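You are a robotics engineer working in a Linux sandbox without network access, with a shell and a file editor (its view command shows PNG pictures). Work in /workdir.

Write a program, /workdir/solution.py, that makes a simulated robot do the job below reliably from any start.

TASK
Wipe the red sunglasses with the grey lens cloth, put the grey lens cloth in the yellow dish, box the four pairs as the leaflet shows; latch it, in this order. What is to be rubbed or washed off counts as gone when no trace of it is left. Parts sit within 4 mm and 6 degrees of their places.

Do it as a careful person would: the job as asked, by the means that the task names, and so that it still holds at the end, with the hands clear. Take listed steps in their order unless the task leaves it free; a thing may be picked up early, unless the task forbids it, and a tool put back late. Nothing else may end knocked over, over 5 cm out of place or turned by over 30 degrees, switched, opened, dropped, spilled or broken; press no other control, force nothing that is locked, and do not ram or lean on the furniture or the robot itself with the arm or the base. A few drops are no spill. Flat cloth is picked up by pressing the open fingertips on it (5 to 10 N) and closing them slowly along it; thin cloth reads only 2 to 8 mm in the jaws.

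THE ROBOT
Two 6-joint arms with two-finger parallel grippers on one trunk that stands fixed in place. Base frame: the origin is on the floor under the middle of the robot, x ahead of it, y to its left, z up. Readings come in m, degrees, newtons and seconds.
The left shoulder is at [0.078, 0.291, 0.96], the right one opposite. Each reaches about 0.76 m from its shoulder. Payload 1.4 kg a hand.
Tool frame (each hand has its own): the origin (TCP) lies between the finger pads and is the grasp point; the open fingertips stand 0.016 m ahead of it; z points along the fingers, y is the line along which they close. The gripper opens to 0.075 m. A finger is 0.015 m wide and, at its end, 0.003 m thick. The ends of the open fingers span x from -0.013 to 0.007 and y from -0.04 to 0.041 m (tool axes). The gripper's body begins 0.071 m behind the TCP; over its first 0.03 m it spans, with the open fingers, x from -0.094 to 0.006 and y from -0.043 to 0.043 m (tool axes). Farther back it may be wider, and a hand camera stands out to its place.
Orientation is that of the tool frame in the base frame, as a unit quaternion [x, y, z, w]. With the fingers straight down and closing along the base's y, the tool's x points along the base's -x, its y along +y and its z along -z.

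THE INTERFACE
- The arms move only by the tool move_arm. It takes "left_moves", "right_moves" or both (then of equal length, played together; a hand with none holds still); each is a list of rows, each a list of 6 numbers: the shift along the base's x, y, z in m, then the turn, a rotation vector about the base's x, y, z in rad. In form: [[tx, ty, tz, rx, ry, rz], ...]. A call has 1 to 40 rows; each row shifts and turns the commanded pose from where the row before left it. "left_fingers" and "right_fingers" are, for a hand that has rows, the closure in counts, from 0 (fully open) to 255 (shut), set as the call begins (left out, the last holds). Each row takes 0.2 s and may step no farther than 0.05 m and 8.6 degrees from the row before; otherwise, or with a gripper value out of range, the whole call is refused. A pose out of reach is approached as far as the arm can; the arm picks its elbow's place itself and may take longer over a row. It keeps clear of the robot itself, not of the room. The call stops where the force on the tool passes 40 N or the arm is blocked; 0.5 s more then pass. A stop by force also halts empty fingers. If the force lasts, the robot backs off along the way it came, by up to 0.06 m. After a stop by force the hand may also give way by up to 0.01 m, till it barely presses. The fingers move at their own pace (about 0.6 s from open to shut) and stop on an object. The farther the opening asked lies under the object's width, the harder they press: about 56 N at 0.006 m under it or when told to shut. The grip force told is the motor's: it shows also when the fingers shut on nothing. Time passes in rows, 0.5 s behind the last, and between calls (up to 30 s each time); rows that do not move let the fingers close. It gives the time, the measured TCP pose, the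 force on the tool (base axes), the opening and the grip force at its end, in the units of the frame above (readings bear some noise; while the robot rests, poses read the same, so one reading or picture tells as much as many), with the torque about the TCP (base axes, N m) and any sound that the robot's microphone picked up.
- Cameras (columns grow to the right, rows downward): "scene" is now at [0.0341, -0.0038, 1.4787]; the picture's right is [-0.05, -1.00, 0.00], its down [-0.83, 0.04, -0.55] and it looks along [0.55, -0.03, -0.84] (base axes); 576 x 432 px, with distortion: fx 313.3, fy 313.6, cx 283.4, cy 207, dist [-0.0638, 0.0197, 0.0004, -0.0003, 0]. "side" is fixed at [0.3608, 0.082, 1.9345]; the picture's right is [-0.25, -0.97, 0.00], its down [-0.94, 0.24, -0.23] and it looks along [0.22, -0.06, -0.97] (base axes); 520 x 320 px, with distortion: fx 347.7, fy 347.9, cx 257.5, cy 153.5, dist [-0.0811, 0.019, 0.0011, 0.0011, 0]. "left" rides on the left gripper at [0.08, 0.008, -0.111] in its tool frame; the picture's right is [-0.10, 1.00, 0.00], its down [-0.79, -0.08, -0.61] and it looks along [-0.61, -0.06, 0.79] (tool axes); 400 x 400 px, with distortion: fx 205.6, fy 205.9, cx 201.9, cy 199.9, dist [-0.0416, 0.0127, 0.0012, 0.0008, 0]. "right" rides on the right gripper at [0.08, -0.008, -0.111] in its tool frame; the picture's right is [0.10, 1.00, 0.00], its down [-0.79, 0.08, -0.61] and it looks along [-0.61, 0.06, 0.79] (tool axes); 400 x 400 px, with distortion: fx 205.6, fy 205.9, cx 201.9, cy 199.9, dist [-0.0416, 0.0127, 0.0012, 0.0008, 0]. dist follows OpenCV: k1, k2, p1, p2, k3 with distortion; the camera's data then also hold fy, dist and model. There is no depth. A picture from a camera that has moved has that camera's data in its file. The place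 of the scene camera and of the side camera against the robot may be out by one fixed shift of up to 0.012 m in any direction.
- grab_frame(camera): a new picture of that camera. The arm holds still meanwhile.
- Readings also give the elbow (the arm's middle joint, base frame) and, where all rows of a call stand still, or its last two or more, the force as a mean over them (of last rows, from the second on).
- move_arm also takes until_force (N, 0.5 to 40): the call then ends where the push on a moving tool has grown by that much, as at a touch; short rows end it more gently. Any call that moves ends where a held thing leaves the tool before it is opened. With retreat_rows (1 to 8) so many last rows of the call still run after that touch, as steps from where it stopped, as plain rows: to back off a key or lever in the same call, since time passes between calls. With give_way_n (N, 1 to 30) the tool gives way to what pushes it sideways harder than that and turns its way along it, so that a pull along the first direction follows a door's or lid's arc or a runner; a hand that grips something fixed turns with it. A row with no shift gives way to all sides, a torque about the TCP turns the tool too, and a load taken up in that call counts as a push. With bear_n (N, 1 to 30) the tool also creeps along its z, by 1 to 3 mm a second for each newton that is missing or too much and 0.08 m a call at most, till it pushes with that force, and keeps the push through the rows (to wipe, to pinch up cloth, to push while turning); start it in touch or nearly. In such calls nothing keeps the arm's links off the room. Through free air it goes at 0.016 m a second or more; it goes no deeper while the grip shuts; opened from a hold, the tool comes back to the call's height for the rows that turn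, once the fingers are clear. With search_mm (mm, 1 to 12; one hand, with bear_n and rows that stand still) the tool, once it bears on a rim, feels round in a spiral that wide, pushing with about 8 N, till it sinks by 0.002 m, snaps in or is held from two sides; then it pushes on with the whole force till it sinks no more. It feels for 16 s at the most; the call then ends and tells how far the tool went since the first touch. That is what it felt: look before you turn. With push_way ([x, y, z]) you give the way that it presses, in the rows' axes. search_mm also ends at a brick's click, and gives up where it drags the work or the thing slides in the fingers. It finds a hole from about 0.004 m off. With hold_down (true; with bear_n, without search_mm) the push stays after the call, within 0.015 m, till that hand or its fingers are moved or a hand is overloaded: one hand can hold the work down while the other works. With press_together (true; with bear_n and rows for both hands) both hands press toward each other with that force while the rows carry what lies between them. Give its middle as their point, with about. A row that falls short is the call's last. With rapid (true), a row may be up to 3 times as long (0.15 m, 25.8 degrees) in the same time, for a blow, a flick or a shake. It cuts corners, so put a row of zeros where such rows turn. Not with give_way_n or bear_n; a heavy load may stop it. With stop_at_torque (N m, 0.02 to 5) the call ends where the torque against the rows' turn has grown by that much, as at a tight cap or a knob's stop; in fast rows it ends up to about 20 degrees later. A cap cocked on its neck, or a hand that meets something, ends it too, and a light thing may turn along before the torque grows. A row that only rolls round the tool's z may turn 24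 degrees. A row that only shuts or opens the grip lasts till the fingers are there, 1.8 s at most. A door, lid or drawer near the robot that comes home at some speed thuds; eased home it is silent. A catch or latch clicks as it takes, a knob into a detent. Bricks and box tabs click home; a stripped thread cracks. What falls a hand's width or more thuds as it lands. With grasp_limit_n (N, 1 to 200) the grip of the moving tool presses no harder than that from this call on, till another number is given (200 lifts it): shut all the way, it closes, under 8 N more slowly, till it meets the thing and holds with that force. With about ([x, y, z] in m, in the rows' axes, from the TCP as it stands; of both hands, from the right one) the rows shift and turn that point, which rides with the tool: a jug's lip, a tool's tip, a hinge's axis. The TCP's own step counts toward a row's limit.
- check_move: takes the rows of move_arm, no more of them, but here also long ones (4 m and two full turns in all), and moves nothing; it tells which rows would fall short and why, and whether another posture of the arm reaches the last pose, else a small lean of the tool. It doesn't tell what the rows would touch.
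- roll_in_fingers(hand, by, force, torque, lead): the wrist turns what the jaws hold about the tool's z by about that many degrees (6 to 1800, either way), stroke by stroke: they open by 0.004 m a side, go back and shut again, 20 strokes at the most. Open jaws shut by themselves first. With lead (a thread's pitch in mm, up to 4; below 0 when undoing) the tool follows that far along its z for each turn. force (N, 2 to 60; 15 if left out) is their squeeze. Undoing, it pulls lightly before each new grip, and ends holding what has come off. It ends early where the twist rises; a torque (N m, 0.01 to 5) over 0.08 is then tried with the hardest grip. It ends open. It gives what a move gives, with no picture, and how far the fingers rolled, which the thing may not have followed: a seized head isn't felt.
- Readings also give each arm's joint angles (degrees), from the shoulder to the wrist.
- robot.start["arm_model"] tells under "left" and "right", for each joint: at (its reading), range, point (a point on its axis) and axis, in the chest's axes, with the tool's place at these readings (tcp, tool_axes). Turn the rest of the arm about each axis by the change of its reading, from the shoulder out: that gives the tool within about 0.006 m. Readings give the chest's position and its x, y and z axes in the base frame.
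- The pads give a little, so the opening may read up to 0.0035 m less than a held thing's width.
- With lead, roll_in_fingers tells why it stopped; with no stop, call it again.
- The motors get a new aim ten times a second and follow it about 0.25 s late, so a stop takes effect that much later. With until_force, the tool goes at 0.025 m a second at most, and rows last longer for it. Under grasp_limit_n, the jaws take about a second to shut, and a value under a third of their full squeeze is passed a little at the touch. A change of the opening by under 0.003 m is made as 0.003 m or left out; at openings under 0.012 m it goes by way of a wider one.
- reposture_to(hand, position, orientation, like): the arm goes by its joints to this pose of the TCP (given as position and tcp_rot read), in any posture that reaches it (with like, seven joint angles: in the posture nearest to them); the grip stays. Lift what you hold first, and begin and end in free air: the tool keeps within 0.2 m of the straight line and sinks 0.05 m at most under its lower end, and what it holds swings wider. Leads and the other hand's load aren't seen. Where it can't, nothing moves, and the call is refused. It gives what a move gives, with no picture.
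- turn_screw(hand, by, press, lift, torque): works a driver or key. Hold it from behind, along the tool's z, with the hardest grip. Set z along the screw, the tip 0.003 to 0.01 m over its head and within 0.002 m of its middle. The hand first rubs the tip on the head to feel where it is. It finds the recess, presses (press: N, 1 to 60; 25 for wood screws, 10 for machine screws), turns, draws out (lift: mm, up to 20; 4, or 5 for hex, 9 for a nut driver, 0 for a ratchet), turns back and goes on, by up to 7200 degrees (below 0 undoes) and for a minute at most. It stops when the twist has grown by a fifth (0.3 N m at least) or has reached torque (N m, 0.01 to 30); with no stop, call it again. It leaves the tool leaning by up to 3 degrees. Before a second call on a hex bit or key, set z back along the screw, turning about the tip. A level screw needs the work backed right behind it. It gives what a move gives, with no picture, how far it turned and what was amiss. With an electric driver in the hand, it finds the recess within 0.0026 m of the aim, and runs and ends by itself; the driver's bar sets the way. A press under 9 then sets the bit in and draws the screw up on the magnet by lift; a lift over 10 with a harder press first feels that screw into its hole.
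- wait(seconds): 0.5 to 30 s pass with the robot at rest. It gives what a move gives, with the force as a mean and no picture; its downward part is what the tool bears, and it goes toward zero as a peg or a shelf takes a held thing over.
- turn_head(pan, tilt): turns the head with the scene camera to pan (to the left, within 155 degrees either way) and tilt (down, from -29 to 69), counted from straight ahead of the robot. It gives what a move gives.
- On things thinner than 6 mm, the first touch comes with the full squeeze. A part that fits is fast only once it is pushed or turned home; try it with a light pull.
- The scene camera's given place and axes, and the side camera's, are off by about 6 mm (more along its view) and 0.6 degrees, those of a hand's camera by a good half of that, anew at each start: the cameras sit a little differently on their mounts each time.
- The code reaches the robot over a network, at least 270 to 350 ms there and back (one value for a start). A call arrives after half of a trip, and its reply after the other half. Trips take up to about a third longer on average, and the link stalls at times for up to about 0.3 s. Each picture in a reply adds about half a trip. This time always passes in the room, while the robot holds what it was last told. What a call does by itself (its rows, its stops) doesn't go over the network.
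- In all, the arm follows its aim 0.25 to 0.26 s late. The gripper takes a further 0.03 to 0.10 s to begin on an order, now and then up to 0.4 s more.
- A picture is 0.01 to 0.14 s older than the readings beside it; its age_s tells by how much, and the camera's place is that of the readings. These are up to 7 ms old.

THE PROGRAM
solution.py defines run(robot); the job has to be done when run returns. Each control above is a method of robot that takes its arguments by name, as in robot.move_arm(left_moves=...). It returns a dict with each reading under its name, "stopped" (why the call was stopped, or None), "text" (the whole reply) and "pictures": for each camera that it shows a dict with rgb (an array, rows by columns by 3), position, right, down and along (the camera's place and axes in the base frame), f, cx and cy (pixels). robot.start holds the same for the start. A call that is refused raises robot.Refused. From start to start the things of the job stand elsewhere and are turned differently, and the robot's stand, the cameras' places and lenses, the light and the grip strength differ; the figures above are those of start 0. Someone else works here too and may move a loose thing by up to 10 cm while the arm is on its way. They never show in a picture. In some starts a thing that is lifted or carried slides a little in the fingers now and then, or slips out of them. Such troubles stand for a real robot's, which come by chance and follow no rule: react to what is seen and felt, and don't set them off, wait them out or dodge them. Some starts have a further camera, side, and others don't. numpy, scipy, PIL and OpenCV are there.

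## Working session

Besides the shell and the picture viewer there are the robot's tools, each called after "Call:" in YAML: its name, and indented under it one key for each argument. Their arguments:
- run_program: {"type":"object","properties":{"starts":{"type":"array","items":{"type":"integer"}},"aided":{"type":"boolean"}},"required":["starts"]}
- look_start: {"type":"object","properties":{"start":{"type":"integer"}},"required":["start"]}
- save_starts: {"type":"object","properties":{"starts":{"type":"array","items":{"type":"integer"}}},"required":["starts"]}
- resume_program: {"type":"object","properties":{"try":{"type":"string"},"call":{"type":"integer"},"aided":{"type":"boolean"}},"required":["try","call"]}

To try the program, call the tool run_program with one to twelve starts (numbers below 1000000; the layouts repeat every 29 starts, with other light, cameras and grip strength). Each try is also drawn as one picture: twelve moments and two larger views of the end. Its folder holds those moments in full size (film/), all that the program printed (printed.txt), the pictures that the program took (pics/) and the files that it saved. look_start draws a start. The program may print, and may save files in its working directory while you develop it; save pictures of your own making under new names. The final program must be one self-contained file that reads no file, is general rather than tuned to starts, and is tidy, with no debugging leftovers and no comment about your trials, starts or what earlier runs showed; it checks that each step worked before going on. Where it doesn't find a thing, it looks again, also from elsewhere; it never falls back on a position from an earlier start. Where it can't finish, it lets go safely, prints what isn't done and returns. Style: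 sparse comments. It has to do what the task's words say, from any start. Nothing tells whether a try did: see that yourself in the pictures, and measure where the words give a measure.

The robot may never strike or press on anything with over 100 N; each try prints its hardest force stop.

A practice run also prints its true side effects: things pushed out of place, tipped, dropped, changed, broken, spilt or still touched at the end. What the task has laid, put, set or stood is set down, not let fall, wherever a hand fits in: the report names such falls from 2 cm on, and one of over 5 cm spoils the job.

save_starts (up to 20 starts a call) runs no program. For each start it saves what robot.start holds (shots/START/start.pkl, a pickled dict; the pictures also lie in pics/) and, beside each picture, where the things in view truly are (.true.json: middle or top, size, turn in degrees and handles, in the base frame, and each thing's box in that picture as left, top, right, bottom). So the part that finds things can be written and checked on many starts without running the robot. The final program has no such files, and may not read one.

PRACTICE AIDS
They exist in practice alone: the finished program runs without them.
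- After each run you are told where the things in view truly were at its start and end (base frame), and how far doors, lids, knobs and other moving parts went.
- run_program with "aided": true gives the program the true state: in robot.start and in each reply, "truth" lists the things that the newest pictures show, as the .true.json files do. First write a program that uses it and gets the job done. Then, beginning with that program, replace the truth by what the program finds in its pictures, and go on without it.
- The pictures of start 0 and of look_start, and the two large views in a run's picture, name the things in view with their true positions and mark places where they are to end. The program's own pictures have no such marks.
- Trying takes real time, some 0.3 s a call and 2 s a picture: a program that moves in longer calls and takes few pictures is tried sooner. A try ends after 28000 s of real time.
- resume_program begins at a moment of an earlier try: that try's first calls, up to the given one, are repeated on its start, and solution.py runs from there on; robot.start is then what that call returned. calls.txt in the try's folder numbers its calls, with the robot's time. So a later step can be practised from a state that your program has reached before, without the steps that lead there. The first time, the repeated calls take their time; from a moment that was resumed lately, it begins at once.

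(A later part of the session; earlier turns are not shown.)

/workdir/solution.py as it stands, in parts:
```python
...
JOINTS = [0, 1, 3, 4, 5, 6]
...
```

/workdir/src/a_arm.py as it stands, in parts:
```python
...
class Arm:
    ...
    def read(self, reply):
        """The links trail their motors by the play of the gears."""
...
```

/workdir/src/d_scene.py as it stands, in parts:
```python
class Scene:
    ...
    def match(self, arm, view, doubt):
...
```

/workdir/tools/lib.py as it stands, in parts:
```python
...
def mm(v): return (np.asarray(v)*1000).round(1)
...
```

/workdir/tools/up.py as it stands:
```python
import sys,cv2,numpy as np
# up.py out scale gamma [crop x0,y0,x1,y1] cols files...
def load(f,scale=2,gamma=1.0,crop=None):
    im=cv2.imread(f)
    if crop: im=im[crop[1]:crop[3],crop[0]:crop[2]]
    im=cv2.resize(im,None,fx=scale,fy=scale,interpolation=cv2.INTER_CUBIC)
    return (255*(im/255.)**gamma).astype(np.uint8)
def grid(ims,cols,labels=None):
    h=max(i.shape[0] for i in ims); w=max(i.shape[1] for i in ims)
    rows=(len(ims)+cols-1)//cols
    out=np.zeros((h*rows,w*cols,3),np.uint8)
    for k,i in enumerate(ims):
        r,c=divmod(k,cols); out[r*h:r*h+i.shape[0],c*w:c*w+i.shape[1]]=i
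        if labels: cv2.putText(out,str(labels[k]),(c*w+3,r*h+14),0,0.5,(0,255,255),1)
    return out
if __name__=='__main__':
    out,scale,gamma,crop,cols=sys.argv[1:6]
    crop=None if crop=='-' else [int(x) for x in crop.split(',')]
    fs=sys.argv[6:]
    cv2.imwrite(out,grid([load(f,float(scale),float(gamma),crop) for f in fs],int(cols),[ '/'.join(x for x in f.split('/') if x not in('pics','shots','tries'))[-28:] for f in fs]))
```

```bash
cd /workdir && sed -n '114,236p' runs/052_start20005/out.txt | cut -c1-180
```

```text
== state folded_green call 212
214 scene 238/0.92 box 195/216 surprise [ 0.5 -0.  -1.7] [-0.1  0.2  0.1] box [0.4954 0.0015 0.7543 0.006 ]
214 held 71/0.70 green rel box [ -19.2 -171.4   85.5] [-0.1  0.5  0.2] folds [83. 88.] | TRUE(0) [ -19. -171.  108.] yaw 0.0 tilt 1 folds [83.5, 88.5]
   in hand change [-0.   0.3  0.1] mm [-0.2  0.  -0. ] deg
tilt 11
216 scene 172/0.80 box 151/182 surprise [-0.2 -0.8 -0.7] [-0.   0.   0.1] box [0.4952 0.0013 0.7546 0.0078]
      creep [0.   1.22 0.   0.   0.   0.61] [ 0.    0.06 -0.04  0.03  0.   -0.1 ] [ 0.  -0.2 -0.2 -0.2 -0.6 -0.2]
218 scene 168/0.80 box 147/179 surprise [-0.1 -0.1  0. ] [-0. -0.  0.] box [0.4952 0.0013 0.7546 0.0082]
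      creep [ 0.    2.75  0.   -1.71  0.   -0.53] [ 0.   -0.44  0.17 -0.25  0.   -0.55] [ 2.   1.3  2.3 -0.5 -0.5  0.4]
220 scene 164/0.82 box 147/176 surprise [0.1 0.2 0. ] [-0. -0. -0.] box [0.4952 0.0013 0.7546 0.0082]
   home [ 2.2  1.5  2.9 -0.5 -0.6  0.4]
      creep [ 0.    0.48 -0.    0.    0.15  0.97] [ 0.    0.49  0.02  0.    0.   -0.21] [-1.3 -0.7 -3.  -0.8  0.2 -0.1]
222 scene 162/0.86 box 150/170 surprise [-0.3  0.2 -0.3] [ 0. -0.  0.] box [0.4951 0.0013 0.7547 0.0084]
   home [-1.5 -0.6 -3.  -0.8  0.2 -0.1]
      creep [0.   0.22 0.   0.   0.   0.  ] [ 0.   -0.2   0.    0.06  0.    0.  ] [ 0.4  0.2  1.1  0.  -0.1 -0. ]
      creep [0.   0.29 0.   0.   0.   0.  ] [ 0.   -0.29  0.    0.    0.    0.  ] [ 0.9  0.5  1.7  0.1 -0.2  0. ]
      creep [0.  0.4 0.  0.  0.  0. ] [ 0.   -0.41  0.01 -0.    0.    0.02] [ 1.2  0.7  2.4  0.1 -0.2 -0. ]
down [-0.   0.3  0.9] TRUE(0) [57.  0. 30.] yaw 0.0 tilt 11 folds [83.5, 88.5] [-0.9 -0.2 -0.2]
before TRUE(0) [57.  0. 30.] yaw 0.0 tilt 11 folds [83.5, 88.5]
      creep [ 0.    0.    0.   -0.89  0.7   0.  ] [ 0.    0.01 -0.61  0.84  0.12  0.  ] [-0.3 -0.6  1.7 -0.2  0.3 -0.2]
      creep [ 0.    0.    0.   -0.58  0.15 -0.47] [ 0.    0.    0.06  0.11  0.04 -0.16] [-0.5 -0.6  0.6 -0.3  0.3  0.2]
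after TRUE(0) [56.  0. 29.] yaw 0.0 tilt 13 folds [83.5, 88.5] 0.0125
      creep [ 0.   -2.84 -0.    2.56 -0.42  0.  ] [ 0.    0.8   0.24  0.6   0.09 -0.01] [-4.7 -3.1 -5.7 -0.2  0.9  0.1]
234 scene 213/0.93 box 183/199 surprise [-0.1 -1.2  0.5] [ 0.  -0.1 -0. ] box [0.4953 0.0012 0.7546 0.008 ]
234 stowed 100/0.76 green rel box [64.6 -1.7  9.6] [ -0.  -24.9  -0.1] folds [83. 88.] | TRUE(0) [56. -2. 29.] yaw 0.0 tilt 26 folds [83.5, 88.5]
   off [-6.2 -1.7  1.5] [  0.2 -24.9  -0.1]
236 scene 196/0.90 box 177/198 surprise [0.5 0.3 0.2] [ 0.2 -0.2  0. ] box [0.495  0.0012 0.7543 0.0075]
      creep [ 0.    2.57 -0.   -2.4   0.96  0.  ] [ 0.    0.18  0.    0.14 -0.03  0.  ] [-0.9 -0.3 -1.2 -0.6  0.  -0.2]
238 scene 169/0.86 box 160/184 surprise [-0.4 -0.  -0.4] [0.  0.1 0. ] box [0.495  0.0012 0.7544 0.0074]
   home [-1.5 -0.3 -0.8 -0.6  0.1 -0.2]
      creep [ 0.   -0.    0.   -0.27  0.13  0.  ] [ 0.    0.    0.   -0.32  0.07  0.  ] [ 1.   0.6  0.7 -0.5 -0.4 -0.3]
240 scene 169/0.88 box 161/181 surprise [-0.2  0.  -0.2] [0. 0. 0.] box [0.495  0.0012 0.7544 0.0072]
   home [ 0.6  0.4 -0.2 -0.5 -0.3 -0.3]
      creep [-0.6   1.82  0.   -2.19 -1.14  0.  ] [ 0.1   0.48 -0.16  0.3   0.31  0.  ] [-1.4 -0.8 -2.6 -0.2  0.1 -0.3]
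grasp err [-1.8 -0.8 -3.4] mm [-0.3  0.2 -0.4] deg
width 0.0026
      creep [ 0.   -3.32  0.    4.23 -1.42  0.  ] [ 0.    0.71  0.19  0.43  0.12 -0.03] [-3.4 -2.8 -5.1 -0.1  1.7  0.5]
246 scene 220/0.85 box 176/215 surprise [ 0.  -0.2 -0.2] [-0.   0.  -0.1] box [0.4949 0.0013 0.7543 0.0071]
246 held 41/0.44 green rel box [ -15.6 -172.6   90.4] [ 0.9 -5.2  0.3] folds [83. 88.] | TRUE(0) [ -15. -174.  109.] yaw 0.0 tilt 17 folds [83.5, 88.5]
   in hand change [-0.1  0.3  0.2] mm [-1.3  5.5 -0.5] deg
tilt 16
248 scene 173/0.81 box 152/184 surprise [ 0.2  0.8 -0.4] [-0.  -0.   0.1] box [0.4949 0.0013 0.7543 0.0071]
      creep [ 0.    0.    0.   -0.61  0.98  0.  ] [ 0.01  0.03 -0.    0.23  0.28  0.  ] [-0.7 -1.3 -0.1 -0.9 -0.9 -0.1]
250 scene 167/0.80 box 147/183 surprise [ 0.1  0.1 -0.1] [ 0. -0.  0.] box [0.4949 0.0013 0.7543 0.0073]
      creep [ 0.    3.23  0.   -2.01  0.    0.  ] [ 0.   -0.27  0.   -0.43  0.    0.  ] [ 2.5  1.6  2.  -1.  -0.8 -0.1]
252 scene 153/0.79 box 141/174 surprise [0.4 0.5 0.1] [-0. -0. -0.] box [0.4949 0.0013 0.7543 0.0073]
   home [ 3.   2.2  2.6 -1.  -0.8 -0.1]
      creep [-0.72  0.    0.    0.46 -1.85  0.  ] [0.01 0.   0.   1.1  0.16 0.  ] [-4.3 -3.  -0.8 -0.7  0.9 -0.2]
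      creep [ 0.    0.    0.   -0.99 -0.12  0.  ] [ 0.    0.    0.    0.01 -0.28  0.  ] [-0.7  0.8  0.8 -0.1  0.4 -0.1]
      creep [ 0.    0.    0.    0.    0.22 -0.51] [ 0.    0.    0.11 -0.11 -0.01 -0.36] [ 0.2  0.  -0.1 -0.3  0.1  0.4]
256 scene 154/0.80 box 140/172 surprise [ 0.1 -0.4  0.1] [-0.  -0.  -0.1] box [0.4949 0.0013 0.7543 0.0074]
   home [ 1.6  0.3  2.3 -0.2 -0.2  0.3]
      creep [0.   1.16 0.   0.   0.   0.  ] [ 0.   -0.52  0.18  0.06  0.   -0.  ] [ 0.5  0.2  2.4  0.1 -0.2 -0. ]
      creep [0.  0.5 0.  0.  0.  0. ] [ 0.   -0.5   0.01  0.    0.   -0.01] [ 1.5  0.8  2.9  0.2 -0.3  0. ]
      creep [0.  0.6 0.  0.  0.  0. ] [ 0.  -0.6  0.   0.   0.  -0. ] [ 1.9  1.   3.5  0.2 -0.4  0. ]
down [ 0.4 -0.4  2.7] TRUE(0) [59. -2. 29.] yaw 0.0 tilt 30 folds [83.5, 88.5] [-0.4 -0.   0.5]
before TRUE(0) [59. -2. 29.] yaw 0.0 tilt 30 folds [83.5, 88.5]
      creep [ 0.    0.   -0.   -1.21  0.98 -0.42] [ 0.    0.   -0.01 -0.1  -0.09  0.03] [ 0.2  0.4  0.6 -0.1  0.1  0. ]
      creep [ 0.    0.    0.   -0.54  0.51  0.  ] [ 0.    0.   -0.03  0.09  0.07 -0.  ] [-0.1 -0.3  0.2 -0.3  0.3 -0.1]
after TRUE(0) [60. -2. 28.] yaw 0.0 tilt 32 folds [83.5, 88.5] 0.0125
      creep [ 0.   -2.84  0.    2.58 -0.48  0.  ] [ 0.    0.53  0.46 -0.1  -0.02 -0.12] [-2.5 -1.6 -4.5  0.1  0.5  0.2]
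268 scene 221/0.95 box 190/202 surprise [-0.4 -0.1  0.5] [ 0. -0. -0.] box [0.4949 0.0012 0.7544 0.007 ]
268 stowed 112/0.78 green rel box [71.  -2.7 13.3] [ -0.1 -41.   -0.1] folds [84. 89.] | TRUE(0) [57. -2. 27.] yaw 0.0 tilt 38 folds [83.5, 88.5]
   off [-4.9 -2.7  1.9] [  0.2 -41.   -0.1]
270 scene 176/0.88 box 167/190 surprise [-0.2 -0.3 -0.2] [-0.  0. -0.] box [0.4948 0.0016 0.7545 0.0065]
      creep [ 0.    0.73  0.   -2.58  0.87  0.  ] [ 0.   -0.32 -0.02 -0.64  0.17  0.  ] [ 2.5  1.4  2.9  0.4 -1.5 -0.5]
      creep [ 0.    0.62  0.    0.69 -0.17  0.  ] [ 0.02 -0.02 -0.05  0.25 -0.25  0.  ] [-1.1  0.5 -0.2  0.1 -0.7 -0.3]
      creep [-0.89  2.2  -0.   -3.34 -1.24 -0.78] [ 0.1   0.13 -0.16  0.38  0.02 -0.02] [-1.3  0.2 -0.8  0.7 -1.   0.1]
274 scene 134/0.81 box 132/162 surprise [ 0.1 -0.   0.1] [ 0. -0.  0.] box [0.4948 0.0016 0.7544 0.0063]
   home [-1.7  0.2 -0.2  0.7 -1.   0.1]
      creep [ 0.    0.    0.   -0.23  0.34  0.  ] [ 0.03  0.    0.05 -0.46  0.41  0.  ] [ 1.  -0.3  1.   0.6 -1.6 -0.2]
276 scene 136/0.84 box 135/159 surprise [ 0.  -0.1 -0. ] [0. 0. 0.] box [0.4947 0.0017 0.7542 0.0061]
   home [ 1.  -0.4  0.8  0.6 -1.6 -0.2]
      creep [-0.65  2.36  0.   -3.32 -1.13 -0.39] [-0.12  0.08 -0.11  0.55 -0.22 -0.29] [-1.1 -1.5 -1.   1.1 -1.7  0.3]
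grasp err [-1.6 -1.5 -0.7] mm [ 1.6 -2.4  0.4] deg
width 0.0023
      creep [ 0.8  -4.06  0.    6.44  0.    0.65] [-0.03  0.61  0.15 -0.55  0.    0.12] [-0.1 -0.4 -3.1 -0.7  1.8  0.1]
282 scene 232/0.90 box 188/214 surprise [ 0.2 -0.2 -0.2] [-0.   0.  -0.1] box [0.4945 0.0017 0.7542 0.0066]
282 held 77/0.68 green rel box [ -18.7 -173.6   87.7] [ 0.9 -2.7 -0.4] folds [83. 88.] | TRUE(0) [ -20. -173.  107.] yaw 0.0 tilt 3 folds [83.5, 88.5]
   in hand change [ 0.4  0.8 -0.1] mm [-1.2  2.9  0.2] deg
tilt 14
284 scene 180/0.85 box 155/181 surprise [-0.5 -0.3 -0.2] [-0.  -0.   0.1] box [0.4945 0.0017 0.7542 0.0067]
      creep [-0.4   0.    0.   -0.52  0.    0.  ] [ 0.17  0.02 -0.28 -0.15  0.    0.  ] [ 0.7  2.5  1.4 -0.  -1.1  0.1]
      creep [ 0.   -0.    0.    0.3   0.5   0.47] [ 0.    0.    0.    1.05  0.44 -0.17] [-3.5 -3.9 -0.5 -1.  -0.4 -0.3]
      creep [ 0.   -0.    0.   -0.96 -0.46  0.  ] [0.   0.   0.01 0.06 0.   0.  ] [-0.5 -0.2  0.7 -0.4 -0.9 -0.2]
288 scene 179/0.85 box 157/179 surprise [0.7 0.8 0.1] [ 0.1 -0.  -0.1] box [0.4945 0.0017 0.7542 0.0067]
      creep [ 0.    3.42 -0.   -2.39  0.29  0.  ] [ 0.    0.15 -0.29  0.49  0.25  0.  ] [-0.7 -1.2 -0.3 -1.1 -0.4 -0.4]
290 scene 164/0.83 box 149/178 surprise [-0.6 -0.1  0. ] [ 0.  0. -0.] box [0.4945 0.0017 0.7542 0.0068]
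   home [-1.3 -1.3  0.3 -1.1 -0.5 -0.4]
      creep [ 0.    0.    0.   -0.39 -0.18  0.  ] [ 0.    0.    0.   -0.43  0.08  0.1 ] [ 1.7  0.8  0.7 -0.7 -0.9 -0.4]
      creep [0.  0.  0.  0.3 0.  0. ] [ 0.    0.02  0.39 -0.08  0.01 -0.01] [-1.5 -1.1 -1.7 -1.  -0.4 -0.4]
293 scene 163/0.86 box 150/169 surprise [-0.1 -0.3  0.1] [-0.  -0.   0.1] box [0.4945 0.0017 0.7542 0.0067]
   home [-1.1 -1.  -0.7 -0.9 -0.5 -0.4]
      creep [ 0.   -0.    0.    0.   -0.21 -0.73] [ 0.    0.   -0.    0.02 -0.14 -0.16] [-0.6  0.4  0.2 -0.8 -0.8  0.3]
295 scene 161/0.83 box 148/174 surprise [0.  0.1 0.1] [-0.  0. -0.] box [0.4945 0.0017 0.7542 0.0067]
   home [-0.9  0.3 -0.5 -0.8 -0.7  0.2]
      creep [0.   0.66 0.   0.   0.   0.  ] [ 0.   -0.6   0.    0.04  0.    0.  ] [ 1.6  0.9  3.5  0.2 -0.3 -0. ]
      creep [0.   0.69 0.   0.   0.   0.  ] [ 0.   -0.7   0.04  0.    0.    0.  ] [ 1.9  1.1  4.   0.2 -0.4 -0. ]
      creep [0.   0.78 0.   0.   0.   0.  ] [ 0.   -0.78 -0.01  0.01  0.    0.  ] [ 2.4  1.3  4.7  0.3 -0.5 -0. ]
down [0.4 1.  4.6] TRUE(0) [58.  3. 31.] yaw 0.0 tilt 16 folds [83.5, 88.5] [-0.9 -1.4  0.3]
      creep [ 0.   -0.32  0.    0.    0.15  0.  ] [ 0.08 -0.45  0.68 -0.32  0.19  0.01] [-1.2 -0.5  0.9 -1.  -0.9  0.2]
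300 scene 159/0.81 box 145/175 surprise [ 1.4 -0.1  1. ] [ 0.1  0.1 -0.2] box [0.4946 0.0017 0.7542 0.0065]
   home [ 0.4 -0.4  1.5 -0.9 -1.   0.1]
      creep [ 0.   -0.    0.    0.   -0.22 -0.28] [ 0.    0.07 -0.27  0.14 -0.18  0.18] [-0.5  0.8  0.5 -0.8 -0.7  0.3]
      creep [0.  0.  0.  0.  0.2 0. ] [0.   0.   0.   0.01 0.01 0.  ] [-0.4 -0.1 -0.1 -0.9 -0.7  0.2]
303 scene 166/0.84 box 150/175 surprise [-0.4 -0.4  0.7] [0.  0.  0.1] box [0.4947 0.0017 0.7542 0.0065]
   home [ 0.2  0.1  2.  -0.8 -1.   0.3]
      creep [0.  1.1 0.  0.  0.  0. ] [ 0.   -0.31 -0.8   0.7   0.   -0.  ] [ 1.8  1.   4.   0.1 -0.3 -0. ]
      creep [0.   0.76 0.   0.   0.   0.  ] [ 0.   -0.55 -0.42  0.37  0.    0.  ] [ 2.1  1.2  4.4  0.2 -0.4 -0. ]
      creep [0.   0.85 0.   0.   0.   0.  ] [ 0.   -0.57 -0.6   0.33  0.    0.01] [ 3.2  1.9  5.2  0.3 -0.5 -0. ]
down [1.1 0.7 5.4] TRUE(0) [59.  2. 31.] yaw 0.0 tilt 16 folds [83.5, 88.5] [-1.3 -1.2  0.4]
      creep [ 0.   -0.23  0.    0.    0.    0.  ] [0.   0.35 0.   0.   0.   0.  ] [-1.5 -0.7 -1.8 -1.2 -0.3  0.2]
308 scene 161/0.83 box 147/174 surprise [0.3 0.  0.5] [ 0. -0.  0.] box [0.4946 0.0017 0.7542 0.0066]
   home [-0.9 -0.5 -1.1 -1.1 -0.4  0.3]
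      creep [0.   0.56 0.   0.   0.   0.  ] [ 0.   -0.17 -0.96  0.22  0.    0.  ] [ 4.2  2.4  4.1  0.3 -0.6  0. ]
      creep [0.  0.8 0.  0.  0.  0. ] [ 0.    0.07 -1.79  0.79  0.01  0.  ] [ 4.9  2.9  5.   0.3 -0.6  0. ]
      creep [0.   0.95 0.   0.   0.   0.  ] [ 0.   -0.55 -0.9   0.66  0.    0.  ] [ 3.1  1.8  5.8  0.3 -0.5  0. ]
down [6.2 3.7 6.4] TRUE(0) [64.  5. 31.] yaw 0.0 tilt 16 folds [83.5, 88.5] [-1.2 -1.4  0.4]
SETBACK 311 the green pair doesn't go down into its slot ['line 1399, in box_pair', 'line 1383, in reseat', 'line 1307, in stow', 'line 1330, in set_down']
316 scene 32/0.84 box 0/0 surprise [0.6 0.  0.3] [ 0.1 -0.1 -0. ] box [0.4947 0.0017 0.7545 0.0069]
316 held 79/0.68 green rel box [ -63.9 -200.    55.9] [-2.4  0.6 -0.1] folds [83. 89.] | TRUE(0) [ -64. -196.   77.] yaw 0.0 tilt 1 folds [83.5, 88.5]
   in hand change [-0.1  0.7  0.5] mm [1.7 0.1 0.1] deg
      creep [0.   0.   0.   0.95 0.   0.  ] [0.   0.   0.18 0.57 0.   0.  ] [-3.3 -0.6  0.1 -0.5  0.9  0.2]
```

```bash
cd /workdir && ls -la runs/052_start20005/log.pkl && cat > /tmp/a.py <<'EOF'
exec(open('/workdir/tools/lib.py').read())
log=pickle.load(open('/workdir/runs/052_start20005/log.pkl','rb'))
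for e in log:
    if 46<=e['n']<=70 and 'left_position' in e:
        print(e['n'],list(e['args'])[0],len(list(e['args'].values())[0]),'L',mm(e['left_position']),e['left_contact_force'],'R',mm(e['right_position']),e['right_contact_force'],e['right_grip_width'], [l for l in e['text'].split('\n') if l and not l.startswith(('left_','right_','chest','head','clock'))])
ims=[cv2.imread('/workdir/runs/052_start20005/p%04d_right.png'%n) for n in (49,54,59,64)]
cv2.imwrite('/workdir/v/a.png',np.hstack(ims))
EOF
python3 /tmp/a.py; ls runs/052_start20005/film; grep -h "^rub" runs/052_start{41,1004,300006,999997}/out.txt; sed -n 60,83p runs/052_start20005/out.txt | grep -A1 "inspect\|^rub" | cut -c1-170
```

```text
-rw-r--r-- 1 agent agent 86333287 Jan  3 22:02 runs/052_start20005/log.pkl
46 left_moves 21 L [338.7  32.6 996. ] [3.9, 0.4, -0.8] R [ 394.4 -250.9 1024.2] [0.2, 1.0, -2.0] 0.0013 ["left joints allow a turn about the tool's z of: [180.0, -60.0]"]
47 right_moves 9 L [338.7  32.6 996. ] [3.3, -0.8, -1.1] R [ 340.2  -45.6 1108.5] [-3.9, -2.1, -3.8] 0.0013 ["right joints allow a turn about the tool's z of: [150.0, -90.0]"]
48 right_moves 8 L [338.8  32.6 996. ] [4.7, 0.3, -0.8] R [ 344.8   -9.2 1057. ] [0.2, -1.5, 1.9] 0.0013 ["right joints allow a turn about the tool's z of: [140.0, -90.0]"]
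50 right_moves 2 L [338.8  32.6 996. ] [4.3, -0.4, -0.3] R [ 302.6    1.6 1040.9] [3.2, 1.6, 2.7] 0.0013 ["right joints allow a turn about the tool's z of: [140.0, -100.0]"]
51 right_moves 38 L [335.   33.2 989.5] [2.1, 0.6, -1.7] R [311.1  -2.7 992. ] [-3.1, -3.1, -0.8] 0.0013 ["right joints allow a turn about the tool's z of: [140.0, -100.0]"]
52 right_moves 4 L [336.2  32.6 991. ] [1.5, -0.3, -2.1] R [ 303.1   -0.9 1036.3] [-0.1, -0.1, -2.4] 0.0013 ["right joints allow a turn about the tool's z of: [140.0, -100.0]"]
53 right_moves 7 L [336.3  32.6 991. ] [2.2, 0.2, -1.1] R [ 344.6  -14.3 1049.8] [-5.0, -2.5, -3.6] 0.0013 ["right joints allow a turn about the tool's z of: [150.0, -90.0]"]
55 right_moves 2 L [336.3  32.6 991. ] [1.9, 1.4, -1.3] R [ 378.1  -25.9 1015.4] [0.1, 0.1, 1.6] 0.0013 ["right joints allow a turn about the tool's z of: [150.0, -90.0]"]
56 right_moves 38 L [338.5  33.5 988.1] [2.7, 0.7, -3.0] R [363.5 -23.7 976.8] [5.4, 0.2, 2.2] 0.0013 ["right joints allow a turn about the tool's z of: [150.0, -90.0]"]
57 right_moves 4 L [ 339.    31.2 1001.2] [1.4, -1.0, 0.8] R [ 370.4  -31.1 1004.7] [-5.1, -0.1, -5.6] 0.0013 ["right joints allow a turn about the tool's z of: [150.0, -90.0]"]
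58 right_moves 8 L [ 330.2   29.7 1021.2] [-2.4, 1.2, 4.3] R [ 349.5  -27.1 1035.6] [3.3, -1.6, -9.3] 0.0013 ["right joints allow a turn about the tool's z of: [150.0, -90.0]"]
60 right_moves 3 L [ 314.6   29.9 1028.5] [-5.4, 3.0, 5.9] R [ 316.7  -22.3 1042.1] [7.6, -5.1, -9.3] 0.0013 ["right joints allow a turn about the tool's z of: [140.0, -100.0]"]
61 right_moves 37 L [ 309.8   32.  1012.4] [-6.8, 6.1, 2.1] R [ 308.3  -17.7 1011.9] [10.9, -1.7, 1.7] 0.0013 ["right joints allow a turn about the tool's z of: [130.0, -110.0]"]
62 right_moves 5 L [ 303.6   31.6 1023.8] [-7.2, 4.5, 5.0] R [ 301.7  -22.1 1034.6] [3.7, -8.1, -10.9] 0.0013 ["right joints allow a turn about the tool's z of: [140.0, -100.0]"]
63 right_moves 8 L [ 316.7   27.1 1042.5] [-3.7, 3.0, 9.3] R [ 323.3  -27.7 1064.5] [-0.9, -5.6, -15.2] 0.0013 ["right joints allow a turn about the tool's z of: [130.0, -110.0]"]
65 right_moves 2 L [ 324.8   24.9 1052.2] [-2.6, 0.5, 11.3] R [ 336.6  -31.4 1077.3] [-3.4, -4.7, -17.1] 0.0013 ["right joints allow a turn about the tool's z of: [140.0, -100.0]"]
66 right_moves 36 L [ 337.2   27.5 1017.4] [-0.5, -0.8, 2.4] R [ 353.8  -48.5 1035. ] [3.9, 2.9, 2.1] 0.0013 ["right joints allow a turn about the tool's z of: [140.0, -100.0]"]
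67 right_moves 5 L [ 337.2   27.5 1017.4] [-0.7, 0.5, 0.7] R [ 338.5  -32.4 1085.3] [-1.7, -3.2, -3.5] 0.0013 ["right joints allow a turn about the tool's z of: [140.0, -100.0]"]
68 right_moves 7 L [ 337.2   27.5 1017.3] [-0.9, -0.4, 2.8] R [ 421.   -33.4 1031.8] [-4.9, -2.0, -3.6] 0.0013 ["right joints allow a turn about the tool's z of: [160.0, -80.0]"]
70 right_moves 5 L [ 337.2   27.5 1017.3] [-1.3, -1.2, 1.3] R [ 380.8  -22.5 1046.3] [4.9, 2.3, 2.2] 0.0013 ["right joints allow a turn about the tool's z of: [150.0, -90.0]"]
00_0s.png
01_30s.png
02_84s.png
03_132s.png
04_223s.png
05_317s.png
06_468s.png
07_651s.png
08_782s.png
09_919s.png
10_1135s.png
11_1214s.png
rub 1 [-1.4 31.5  6. ] [ 4.7  1.6 -6.4] mm [ 1.5 -0.2  2. ] deg 0.0012 0.0032
rub -1 [ -5.5 -34.3   9.9] [-1.5  1.1 -4. ] mm [0.6 0.9 0.4] deg 0.0012 0.0032
rub 1 [ 4.4 67.   9.4] [ 2.9  1.1 -1.9] mm [ 0.6 -0.8  0.7] deg 0.0012 0.0032
rub -1 [  2.2 -69.   11.5] [-0.7  0.9 -2.5] mm [0.6 1.  0.4] deg 0.0012 0.0032
rub 1 [-4.7 31.5  9.2] [ 2.9  1.4 -5.6] mm [1.1 0.1 1.5] deg 0.0014 0.003
rub -1 [ -6.1 -37.4   9.3] [-0.3  0.5 -2.4] mm [0.3 0.5 0.4] deg 0.0014 0.003
rub 1 [ 0.7 67.6 14.5] [ 2.4  0.7 -2.1] mm [ 0.6 -0.7  0.6] deg 0.0014 0.003
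rub -1 [  0.8 -69.4  13.4] [ 0.9  0.7 -1.6] mm [0.4 0.3 0.5] deg 0.0014 0.003
rub 1 [-5.6 29.9  9.4] [ 3.8  1.2 -5.9] mm [ 1.3 -0.1  1.7] deg 0.0015 0.0032
rub -1 [ -6.2 -37.7   9. ] [-1.1  0.6 -2.5] mm [0.3 0.7 0.2] deg 0.0015 0.0032
rub 1 [-0.  67.7 15.6] [ 2.1  0.9 -2.7] mm [ 0.7 -0.6  0.6] deg 0.0015 0.0032
rub -1 [ -4.2 -45.4  27.3] [ 7.5  2.2 -5. ] mm [ 1.7 -0.4  2.5] deg 0.0015 0.0032
rub 1 [-4.  35.1 12.1] [ 2.2  0.6 -7.3] mm [1.5 0.1 1.6] deg 0.001 0.0032
rub -1 [ -8.2 -40.5  12. ] [-0.7  0.4 -1.2] mm [0.2 0.7 0.2] deg 0.001 0.0032
rub 1 [ 1.2 66.8 14.9] [ 1.6  0.6 -1.9] mm [ 0.6 -1.   0.2] deg 0.001 0.0032
rub -1 [ -1.3 -67.9  15.8] [-0.   0.4 -1.2] mm [0.3 0.5 0.3] deg 0.001 0.0032
119 inspect 135/0.74 red rel box [-162.    -6.7  218.5] [-36.4  63.2  66.6] folds [ 0. -0.] | TRUE(0) [-151.   16.  228.] yaw 71.0 tilt 69 folds [0.0, 0.1]
     [-0.9 -4.3  0.1] mm [0.6 0.4 1.1] deg
rub 1 [-4.9 29.7 12.6] [ 2.1  1.3 -5.8] mm [1.1 0.2 1.4] deg 0.0013 0.0031
124 inspect 131/0.73 red rel box [-158.7   -5.2  211.7] [-36.   61.6  68.4] folds [ 0. -0.] | TRUE(0) [-149.   18.  222.] yaw 73.0 tilt 67 folds [-0.0, 0.2]
     [ 0.4  0.  -0.3] mm [ 0.6 -0.5 -0.1] deg
rub -1 [ -4.6 -36.2   6.6] [-1.   0.8 -2.6] mm [0.3 0.5 0.2] deg 0.0013 0.0031
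129 inspect 133/0.75 red rel box [-159.7   -4.2  207.1] [-35.2  61.4  69.2] folds [ 0. -0.] | TRUE(0) [-150.   18.  219.] yaw 73.0 tilt 66 folds [-0.0, 0.2]
     [-0.3  0.3 -2.1] mm [ 0.6  0.1 -0.1] deg
rub 1 [ 2.  66.5 12.5] [ 2.8  0.4 -2.4] mm [ 0.8 -0.8  0.7] deg 0.0013 0.0031
134 inspect 139/0.78 red rel box [-158.3   -3.9  207.8] [-34.9  60.   69.3] folds [ 0. -0.] | TRUE(0) [-149.   19.  219.] yaw 73.0 tilt 65 folds [-0.0, 0.2]
     [0.2 0.1 1.7] mm [ 0.8 -0.8 -0.3] deg
rub -1 [  0.2 -68.   12.5] [-0.4  0.2 -0.8] mm [0.2 0.5 0.2] deg 0.0013 0.0031
smudges 85.77494716644287 [np.int64(0), np.int64(0)]
```

View /workdir/v/a.png

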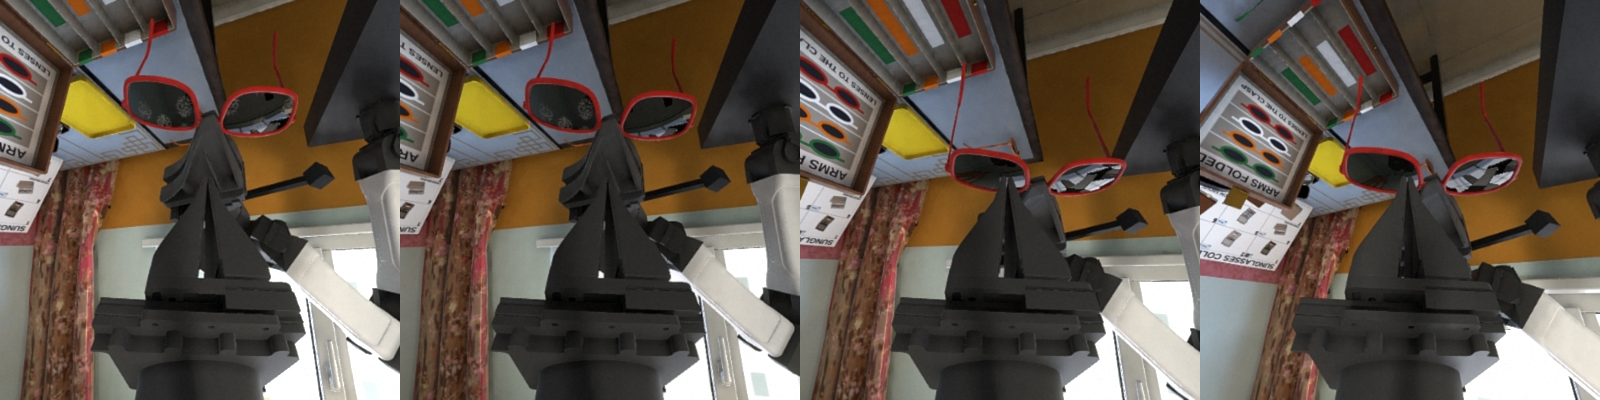

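```bash
cd /workdir && cat > tools/tilts.py <<'EOF'
import re,glob,sys
for f in sorted(sum((glob.glob('/workdir/runs/%s_*/out.txt'%p) for p in sys.argv[1:]),[])):
    t=None; row=[]
    for l in open(f):
        m=re.match(r'tilt (\d+)',l)
        if m: t=int(m[1]); row=[]
        m=re.search(r'TRUE\(0\) \[(.*?)\] yaw (\S+) tilt (\d+)',l)
        if m and (l.startswith(('before','after')) or ' stowed ' in l):
            row.append('%-16s t%-3s'%(' '.join(m[1].split()),m[3]))
            if ' stowed ' in l and t and t>3: print(f[14:-8].ljust(16),re.search('green|red|white|orange',l)[0].ljust(6),'%2d'%t,' | '.join(row))
EOF
python3 tools/tilts.py 045 046 048 049 051 052 | sort -k2,2 -k3,3n
```

```text
046_start0       green  12 56. 0. 30.       t13  | 61. -1. 29.      t0   | 61. -1. 29.      t0  
045_start0       green  13 56. 0. 30.       t14  | 61. 0. 29.       t0   | 61. 0. 29.       t0  
045_start3       green  13 57. 1. 31.       t14  | 56. 0. 29.       t17  | 56. 0. 29.       t18 
045_start3       green  13 57. 1. 31.       t14  | 56. 0. 29.       t17  | 56. 0. 29.       t18  | 56. 0. 29.       t18 
045_start3       green  13 57. 1. 31.       t14  | 56. 0. 29.       t17  | 56. 0. 29.       t18  | 56. 0. 29.       t18  | 64. 0. 29.       t0  
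045_start9       green  13 56. 0. 30.       t14  | 62. 0. 29.       t0   | 62. 0. 29.       t0  
045_start3       orange  5 11. -2. 31.      t9   | 13. -1. 29.      t3   | 15. -1. 28.      t0  
045_start20      green  10 57. -2. 33.      t12  | 61. -3. 29.      t0   | 62. -3. 29.      t0  
049_start48      green  10 56. 1. 29.       t11  | 60. 1. 29.       t0   | 60. 1. 29.       t0  
049_start48      green  10 56. 1. 29.       t11  | 60. 1. 29.       t0   | 60. 1. 29.       t0   | 60. 1. 29.       t0  
049_start48      green  10 56. 1. 29.       t3   | 58. 1. 29.       t0   | 58. 1. 29.       t0  
049_start48      green  10 57. 1. 31.       t13  | 61. 1. 29.       t0   | 61. 1. 29.       t0  
052_start40      green  10 56. 0. 30.       t11  | 60. 0. 29.       t0   | 60. 0. 29.       t0  
045_start12      green  11 56. 0. 30.       t11  | 60. 0. 29.       t0   | 60. 0. 29.       t0  
046_start21      green  11 56. -1. 31.      t12  | 61. -1. 29.      t0   | 61. -1. 29.      t0  
045_start11      green  12 56. 0. 30.       t13  | 61. 1. 29.       t0   | 61. 1. 29.       t0  
046_start20      green  12 56. 1. 30.       t12  | 61. 1. 29.       t0   | 61. 1. 29.       t0  
046_start22      green  12 56. 0. 30.       t13  | 61. 0. 29.       t0   | 61. 0. 29.       t0  
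046_start23      green  12 56. 0. 30.       t13  | 61. 0. 29.       t0   | 61. 0. 29.       t0  
046_start24      green  12 57. 1. 31.       t13  | 62. 0. 29.       t0   | 62. 1. 29.       t0  
048_start14      green  12 57. 0. 30.       t13  | 61. 0. 29.       t0   | 61. 0. 29.       t0  
049_start14      green  12 56. 1. 30.       t7   | 58. 1. 29.       t0   | 58. 1. 29.       t0  
049_start14      green  12 56. 2. 30.       t12  | 60. 2. 29.       t2   | 61. 2. 29.       t0  
049_start14      green  12 56. 2. 30.       t12  | 60. 2. 29.       t2   | 61. 2. 29.       t0   | 61. 2. 29.       t0  
049_start25      green  12 56. 0. 29.       t13  | 61. 0. 29.       t0   | 61. 0. 29.       t0  
049_start25      green  12 56. 0. 29.       t13  | 61. 0. 29.       t0   | 61. 0. 29.       t0   | 61. 0. 29.       t0  
049_start25      green  12 56. 3. 29.       t9   | 60. 3. 29.       t0   | 60. 3. 29.       t0  
049_start25      green  12 57. 0. 29.       t7   | 56. 0. 29.       t17  | 56. 0. 29.       t19 
049_start26      green  12 56. -1. 31.      t12  | 60. -1. 29.      t0   | 60. -1. 29.      t0  
049_start26      green  12 56. -1. 31.      t12  | 60. -1. 29.      t0   | 60. -1. 29.      t0   | 60. -1. 29.      t0  
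049_start26      green  12 56. 0. 30.       t13  | 61. 0. 29.       t0   | 62. 0. 29.       t0  
049_start39      green  12 56. 0. 29.       t2   | 59. 1. 29.       t0   | 60. 1. 29.       t0  
049_start44      green  12 57. -1. 30.      t12  | 61. -1. 29.      t0   | 61. -1. 29.      t0  
051_start30      green  12 57. -2. 31.      t14  | 62. -2. 29.      t0   | 62. -2. 29.      t0  
051_start31      green  12 56. 0. 31.       t13  | 61. 1. 29.       t0   | 61. 1. 29.       t0  
048_start15      green  13 56. 0. 30.       t13  | 61. 0. 29.       t0   | 61. 0. 29.       t0  
048_start26      green  13 57. 1. 30.       t12  | 61. 1. 29.       t0   | 61. 1. 29.       t0  
048_start26      green  13 57. 3. 30.       t13  | 61. 3. 29.       t0   | 61. 3. 29.       t0  
048_start39      green  13 56. 0. 31.       t14  | 61. 0. 29.       t1   | 62. 0. 29.       t0  
049_start39      green  13 56. 0. 29.       t2   | 59. 1. 29.       t0   | 59. 1. 29.       t0  
049_start39      green  13 56. 0. 29.       t2   | 59. 1. 29.       t0   | 59. 1. 29.       t0   | 59. 1. 29.       t0  
049_start39      green  13 56. 1. 29.       t13  | 62. 0. 29.       t0   | 62. 0. 29.       t0  
049_start44      green  13 55. 1. 30.       t13  | 61. 0. 29.       t0   | 61. 0. 29.       t0  
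049_start44      green  13 55. 1. 30.       t13  | 61. 0. 29.       t0   | 61. 0. 29.       t0   | 61. 0. 29.       t0  
052_start42      green  13 57. 0. 30.       t13  | 62. 0. 29.       t0   | 62. 0. 29.       t0  
052_start43      green  13 56. 1. 29.       t12  | 61. 2. 29.       t0   | 61. 2. 29.       t0  
048_start25      green  14 56. 1. 29.       t13  | 61. 1. 29.       t0   | 61. 1. 29.       t0  
048_start25      green  14 56. 5. 29.       t13  | 61. 5. 29.       t0   | 61. 5. 29.       t0  
049_start14      orange  4 11. -2. 29.      t6   | 14. -2. 28.      t0   | 14. -2. 28.      t0  
048_start14      orange  7 10. -1. 29.      t8   | 14. -1. 28.      t0   | 14. -1. 28.      t0  
052_start1004    green  12 56. -1. 30.      t13  | 61. -1. 29.      t0   | 61. -1. 29.      t0  
052_start20005   green  11 57. 0. 30.       t11  | 56. 0. 29.       t13  | 56. -2. 29.      t26 
052_start20005   green  12 59. 0. 31.       t13  | 63. 0. 29.       t0   | 64. 0. 29.       t0  
052_start20005   green  12 59. 2. 31.       t13  | 64. 2. 29.       t0   | 64. 2. 29.       t0  
052_start20005   green  16 59. -2. 29.      t30  | 60. -2. 28.      t32  | 57. -2. 27.      t38 
052_start999997  green  11 57. -2. 31.      t12  | 61. -2. 29.      t0   | 62. -2. 29.      t0  
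052_start300006  green  12 56. -2. 30.      t13  | 61. -2. 29.      t0   | 61. -2. 29.      t0  
```

```bash
cd /workdir && cat > /tmp/a.py <<'EOF'
exec(open('/workdir/tools/lib.py').read())
for run in ('20005','1004','300006','999997','40','42','43'):
  log=pickle.load(open('/workdir/runs/052_start%s/log.pkl'%run,'rb'))
  mv=[e for e in log if e['call']=='move_arm']
  for i,e in enumerate(mv):
    if e['args'].get('right_fingers')==212 and e['right_position'][0]>log[0]['truth'][0]['centre'][0]+.08:
        p0=np.array(mv[i-1]['right_position'])
        print(run,e['n'],*[mm(np.array(k['right_position'])-p0) for k in mv[i:i+5]])
EOF
python3 /tmp/a.py; python3 - <<'EOF'
import cv2,numpy as np,glob
fs=sorted(glob.glob('/workdir/runs/052_start20005/p02[23]*_right.png')); print(fs)
ims=[cv2.resize(cv2.imread(f)[60:300,100:300],None,fx=3,fy=3,interpolation=cv2.INTER_CUBIC) for f in fs if int(f[-14:-10]) in (226,227,230,231)]
cv2.imwrite('/workdir/v/a.png',(255*(np.hstack(ims)/255.)**.6).astype(np.uint8))
EOF
```

```text
20005 227 [ -3.4  -1.4 -14.3] [  1.5  -3.1 -11.6] [  3.9  -2.9 -11.6] [-5.  -4.5  6.2] [-63.1  -3.4  51.7]
20005 261 [-1.8 -1.  -8. ] [ 5.2 -1.1 -6.9] [ 7.5 -1.1 -6.9] [ 1.1 -2.3 12.7] [-57.3  -0.9  56.4]
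20005 364 [0. 0. 0.] [9.1 1.5 6.4] [ 2.2 -1.2 -2.1] [ 5.8  1.7 -0.8] [ 4.   0.9 -1.3]
20005 412 [-2.5 -1.2 -9.3] [ 5.1 -0.3 -2.7] [ 4.2 -1.2 -6.2] [ 4.1 -1.2 -6.2] [ 0.6 -3.8 -6.1]
1004 154 [ 0.1 -0.2  0.1] [5.  0.1 1.3] [11.   0.9  2.9] [8.1 0.9 2.5] [ 4.6  1.8 28.9]
300006 154 [-1.1 -0.8 -4.4] [ 5.  -0.6 -2.7] [ 8.4 -0.1 -1.7] [ 5.6 -0.2 -2.2] [ 0.5 -1.9 24.2]
999997 151 [-1.7 -1.2 -6.5] [ 3.2 -1.7 -5.8] [ 7.3 -0.2 -4.6] [ 3.5 -1.4 -5.5] [-0.3 -1.9 19.2]
40 69 [-0.6 -0.8 -2.1] [ 3.9 -0.9 -1.3] [ 5.5 -1.1 -1.1] [ 0.  -2.6 19.8] [-53.7   0.9  67.8]
42 62 [-0.6 -0.5 -3.4] [ 5.9 -0.2 -1.8] [ 9.   0.2 -0.9] [ 7.7 -0.1 -1.5] [ 1.2 -2.4 18.9]
43 107 [-1.4 -0.4 -4.7] [ 5.4  0.4 -3.3] [ 6.7 -0.9 -3.4] [ 1.  -0.9 20.8] [-55.4   0.5  70.2]
['/workdir/runs/052_start20005/p0220_right.png', '/workdir/runs/052_start20005/p0222_right.png', '/workdir/runs/052_start20005/p0226_right.png', '/workdir/runs/052_start20005/p0230_right.png', '/workdir/runs/052_start20005/p0234_right.png', '/workdir/runs/052_start20005/p0236_right.png', '/workdir/runs/052_start20005/p0238_right.png']
```

View /workdir/v/a.png

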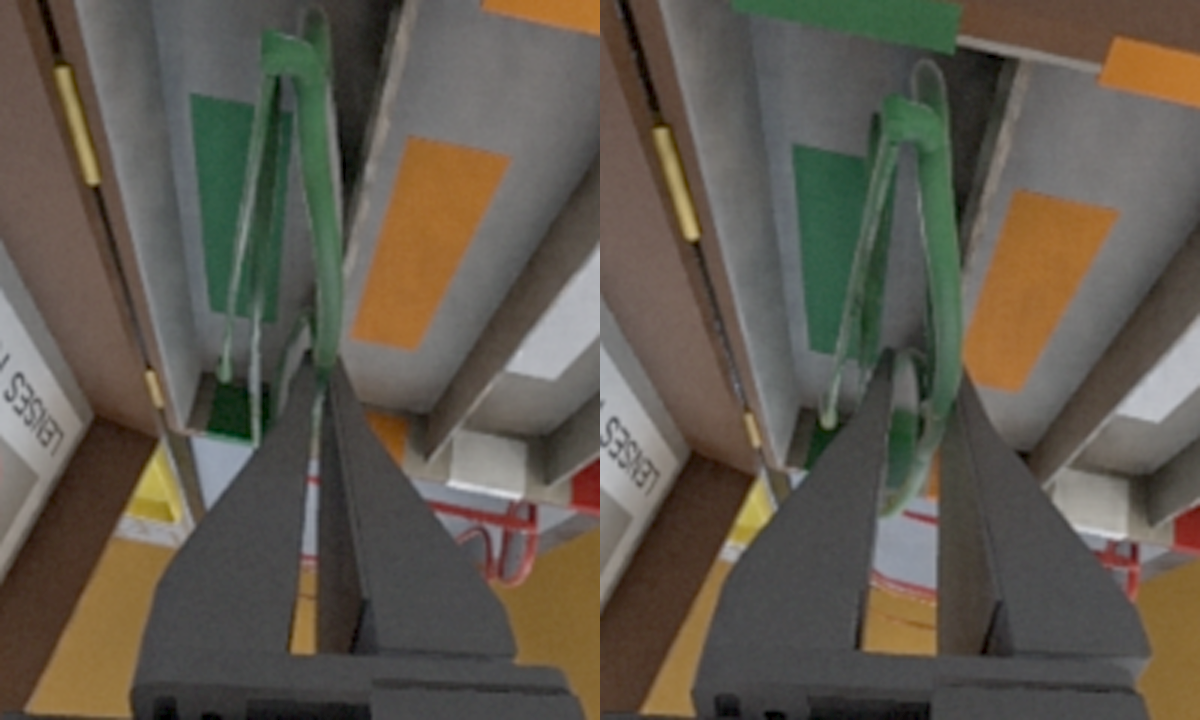

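```bash
cd /workdir && cat > /tmp/a.py <<'EOF'
exec(open('/workdir/tools/lib.py').read())
for run in ('20005','1004','300006','999997','40','42','43'):
  log=pickle.load(open('/workdir/runs/052_start%s/log.pkl'%run,'rb'))
  mv=[e for e in log if e['call']=='move_arm']
  for i,e in enumerate(mv):
   for s in('left','right'):
    if e['args'].get(s+'_fingers')==212 and mv[i-1][s+'_grip_width']<.005:
        p0=np.array(mv[i-1][s+'_position']); q=lambda k:np.array(k[s+'_joint angles'])[JOINTS]
        print(run,e['n'],s,mm(np.array(e[s+'_position'])-p0),(q(e)-q(mv[i-1])).round(1),'Fz',[k[s+'_contact_force'][2] for k in mv[i-5:i+1]])
EOF
python3 /tmp/a.py
```

```text
20005 227 right [ -3.4  -1.4 -14.3] [ 0.   1.7 -0.3  0.1  0.   0. ] Fz [1.2, 1.3, 2.6, 2.0, 2.7, 0.3]
20005 261 right [-1.8 -1.  -8. ] [ 0.   0.9  0.  -0.1  0.   0. ] Fz [0.5, -0.3, 3.0, 2.5, 3.9, 0.6]
20005 364 right [0. 0. 0.] [0. 0. 0. 0. 0. 0.] Fz [-1.6, -2.0, 0.2, 1.6, 0.6, 1.1]
20005 412 right [-2.5 -1.2 -9.3] [0. 1. 0. 0. 0. 0.] Fz [1.1, 0.0, 2.0, 2.8, 1.8, 0.2]
20005 463 left [-1.9  0.9 -7.3] [ 0.   0.9 -0.1  0.1 -0.1  0. ] Fz [-1.4, -0.2, -0.3, 0.2, 2.1, 0.8]
20005 505 right [-0.5  0.  -1. ] [ 0.   0.2 -0.1  0.   0.   0. ] Fz [1.1, 1.4, 1.8, 0.5, 2.5, 3.3]
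20005 546 left [-0.6  0.5 -2.6] [ 0.   0.4  0.   0.  -0.1  0. ] Fz [-0.4, 1.5, 1.1, 1.6, 2.8, 3.3]
1004 154 right [ 0.1 -0.2  0.1] [ 0.  -0.1  0.1 -0.1  0.   0. ] Fz [0.9, 0.3, 0.3, 0.8, 1.8, 1.1]
1004 198 left [-0.3  0.5 -2.2] [0.  0.3 0.  0.  0.  0. ] Fz [-1.1, -0.7, 0.4, 0.9, 1.7, 0.7]
1004 245 right [-1.3 -0.2 -2.8] [0.1 0.3 0.  0.  0.  0. ] Fz [0.2, -0.4, 0.1, 0.3, 2.5, 2.2]
1004 285 left [ 0.7 -1.2  0.3] [ 0.   0.   0.  -0.3  0.1  0. ] Fz [-1.3, 1.9, 1.1, 2.2, 1.8, 1.6]
300006 154 right [-1.1 -0.8 -4.4] [0.  0.4 0.  0.  0.  0. ] Fz [-0.1, 0.7, -0.3, 0.9, 1.1, 1.6]
300006 203 left [-0.2  0.5 -2.1] [-0.1  0.3 -0.1  0.   0.   0. ] Fz [-0.8, -0.2, 1.5, 2.0, 1.3, 3.4]
300006 245 right [-0.3 -0.5 -1.2] [0.  0.1 0.  0.  0.  0. ] Fz [1.5, 1.0, 0.9, 1.0, 2.9, 2.8]
300006 289 left [ 1.1 -1.2  0. ] [ 0.1  0.   0.  -0.4  0.1  0. ] Fz [1.6, 0.4, -0.4, 1.6, 2.2, 4.7]
999997 151 right [-1.7 -1.2 -6.5] [0.  0.6 0.1 0.  0.  0. ] Fz [0.8, -0.1, 1.9, 2.0, 2.8, 1.2]
999997 197 left [-0.6 -0.3 -0.7] [0.  0.1 0.  0.  0.1 0. ] Fz [1.0, 0.9, 1.3, 0.6, 3.0, 1.1]
999997 243 right [-1.3 -1.  -5.1] [0.  0.6 0.  0.  0.  0. ] Fz [-0.6, 0.4, 2.2, 2.9, 3.2, 3.4]
999997 283 left [-0.3 -0.2 -0.4] [0.1 0.1 0.  0.  0.  0. ] Fz [-2.4, 0.8, 1.0, 1.3, 2.4, 2.9]
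40 69 right [-0.6 -0.8 -2.1] [0.  0.2 0.1 0.  0.  0.1] Fz [0.6, -0.1, 0.6, 0.1, 1.7, 1.2]
40 134 right [-0.2  0.1  0. ] [0.  0.  0.1 0.  0.  0. ] Fz [2.6, 1.1, 0.0, 0.0, 2.1, 0.9]
40 177 left [-0.5 -0.2 -1.1] [0.  0.1 0.  0.  0.  0.1] Fz [1.6, 1.2, 0.6, 1.3, 2.4, 1.5]
40 241 left [ 1.4 -0.9  0.4] [ 0.   0.  -0.1 -0.3  0.1 -0.1] Fz [-0.3, -0.7, 1.1, 0.0, 2.0, 3.8]
42 62 right [-0.6 -0.5 -3.4] [-0.1  0.4 -0.1  0.   0.   0. ] Fz [0.3, 0.5, 1.3, 1.6, 2.0, 1.5]
42 108 left [-0.2 -0.3  0. ] [0. 0. 0. 0. 0. 0.] Fz [-0.5, -1.1, 1.3, -0.4, 1.5, 1.7]
42 188 right [-1.9 -0.7 -5.8] [0.  0.7 0.  0.  0.  0. ] Fz [1.7, -0.1, 2.2, 3.2, 3.1, 3.2]
42 233 left [-0.4 -0.1 -1.8] [0.  0.2 0.  0.  0.  0. ] Fz [-0.2, 0.0, 2.3, 2.9, 3.2, 4.5]
43 107 right [-1.4 -0.4 -4.7] [0.  0.5 0.  0.  0.  0. ] Fz [1.8, -0.2, 1.5, 2.0, 3.4, 1.2]
43 187 left [-0.4  0.1 -1.9] [0.  0.2 0.1 0.  0.  0. ] Fz [1.2, 1.7, -0.5, -0.6, 1.6, 4.1]
43 245 right [-0.4 -0.4 -1.6] [0.  0.2 0.  0.  0.  0. ] Fz [1.6, 0.2, 2.0, 2.4, 3.5, 4.7]
```

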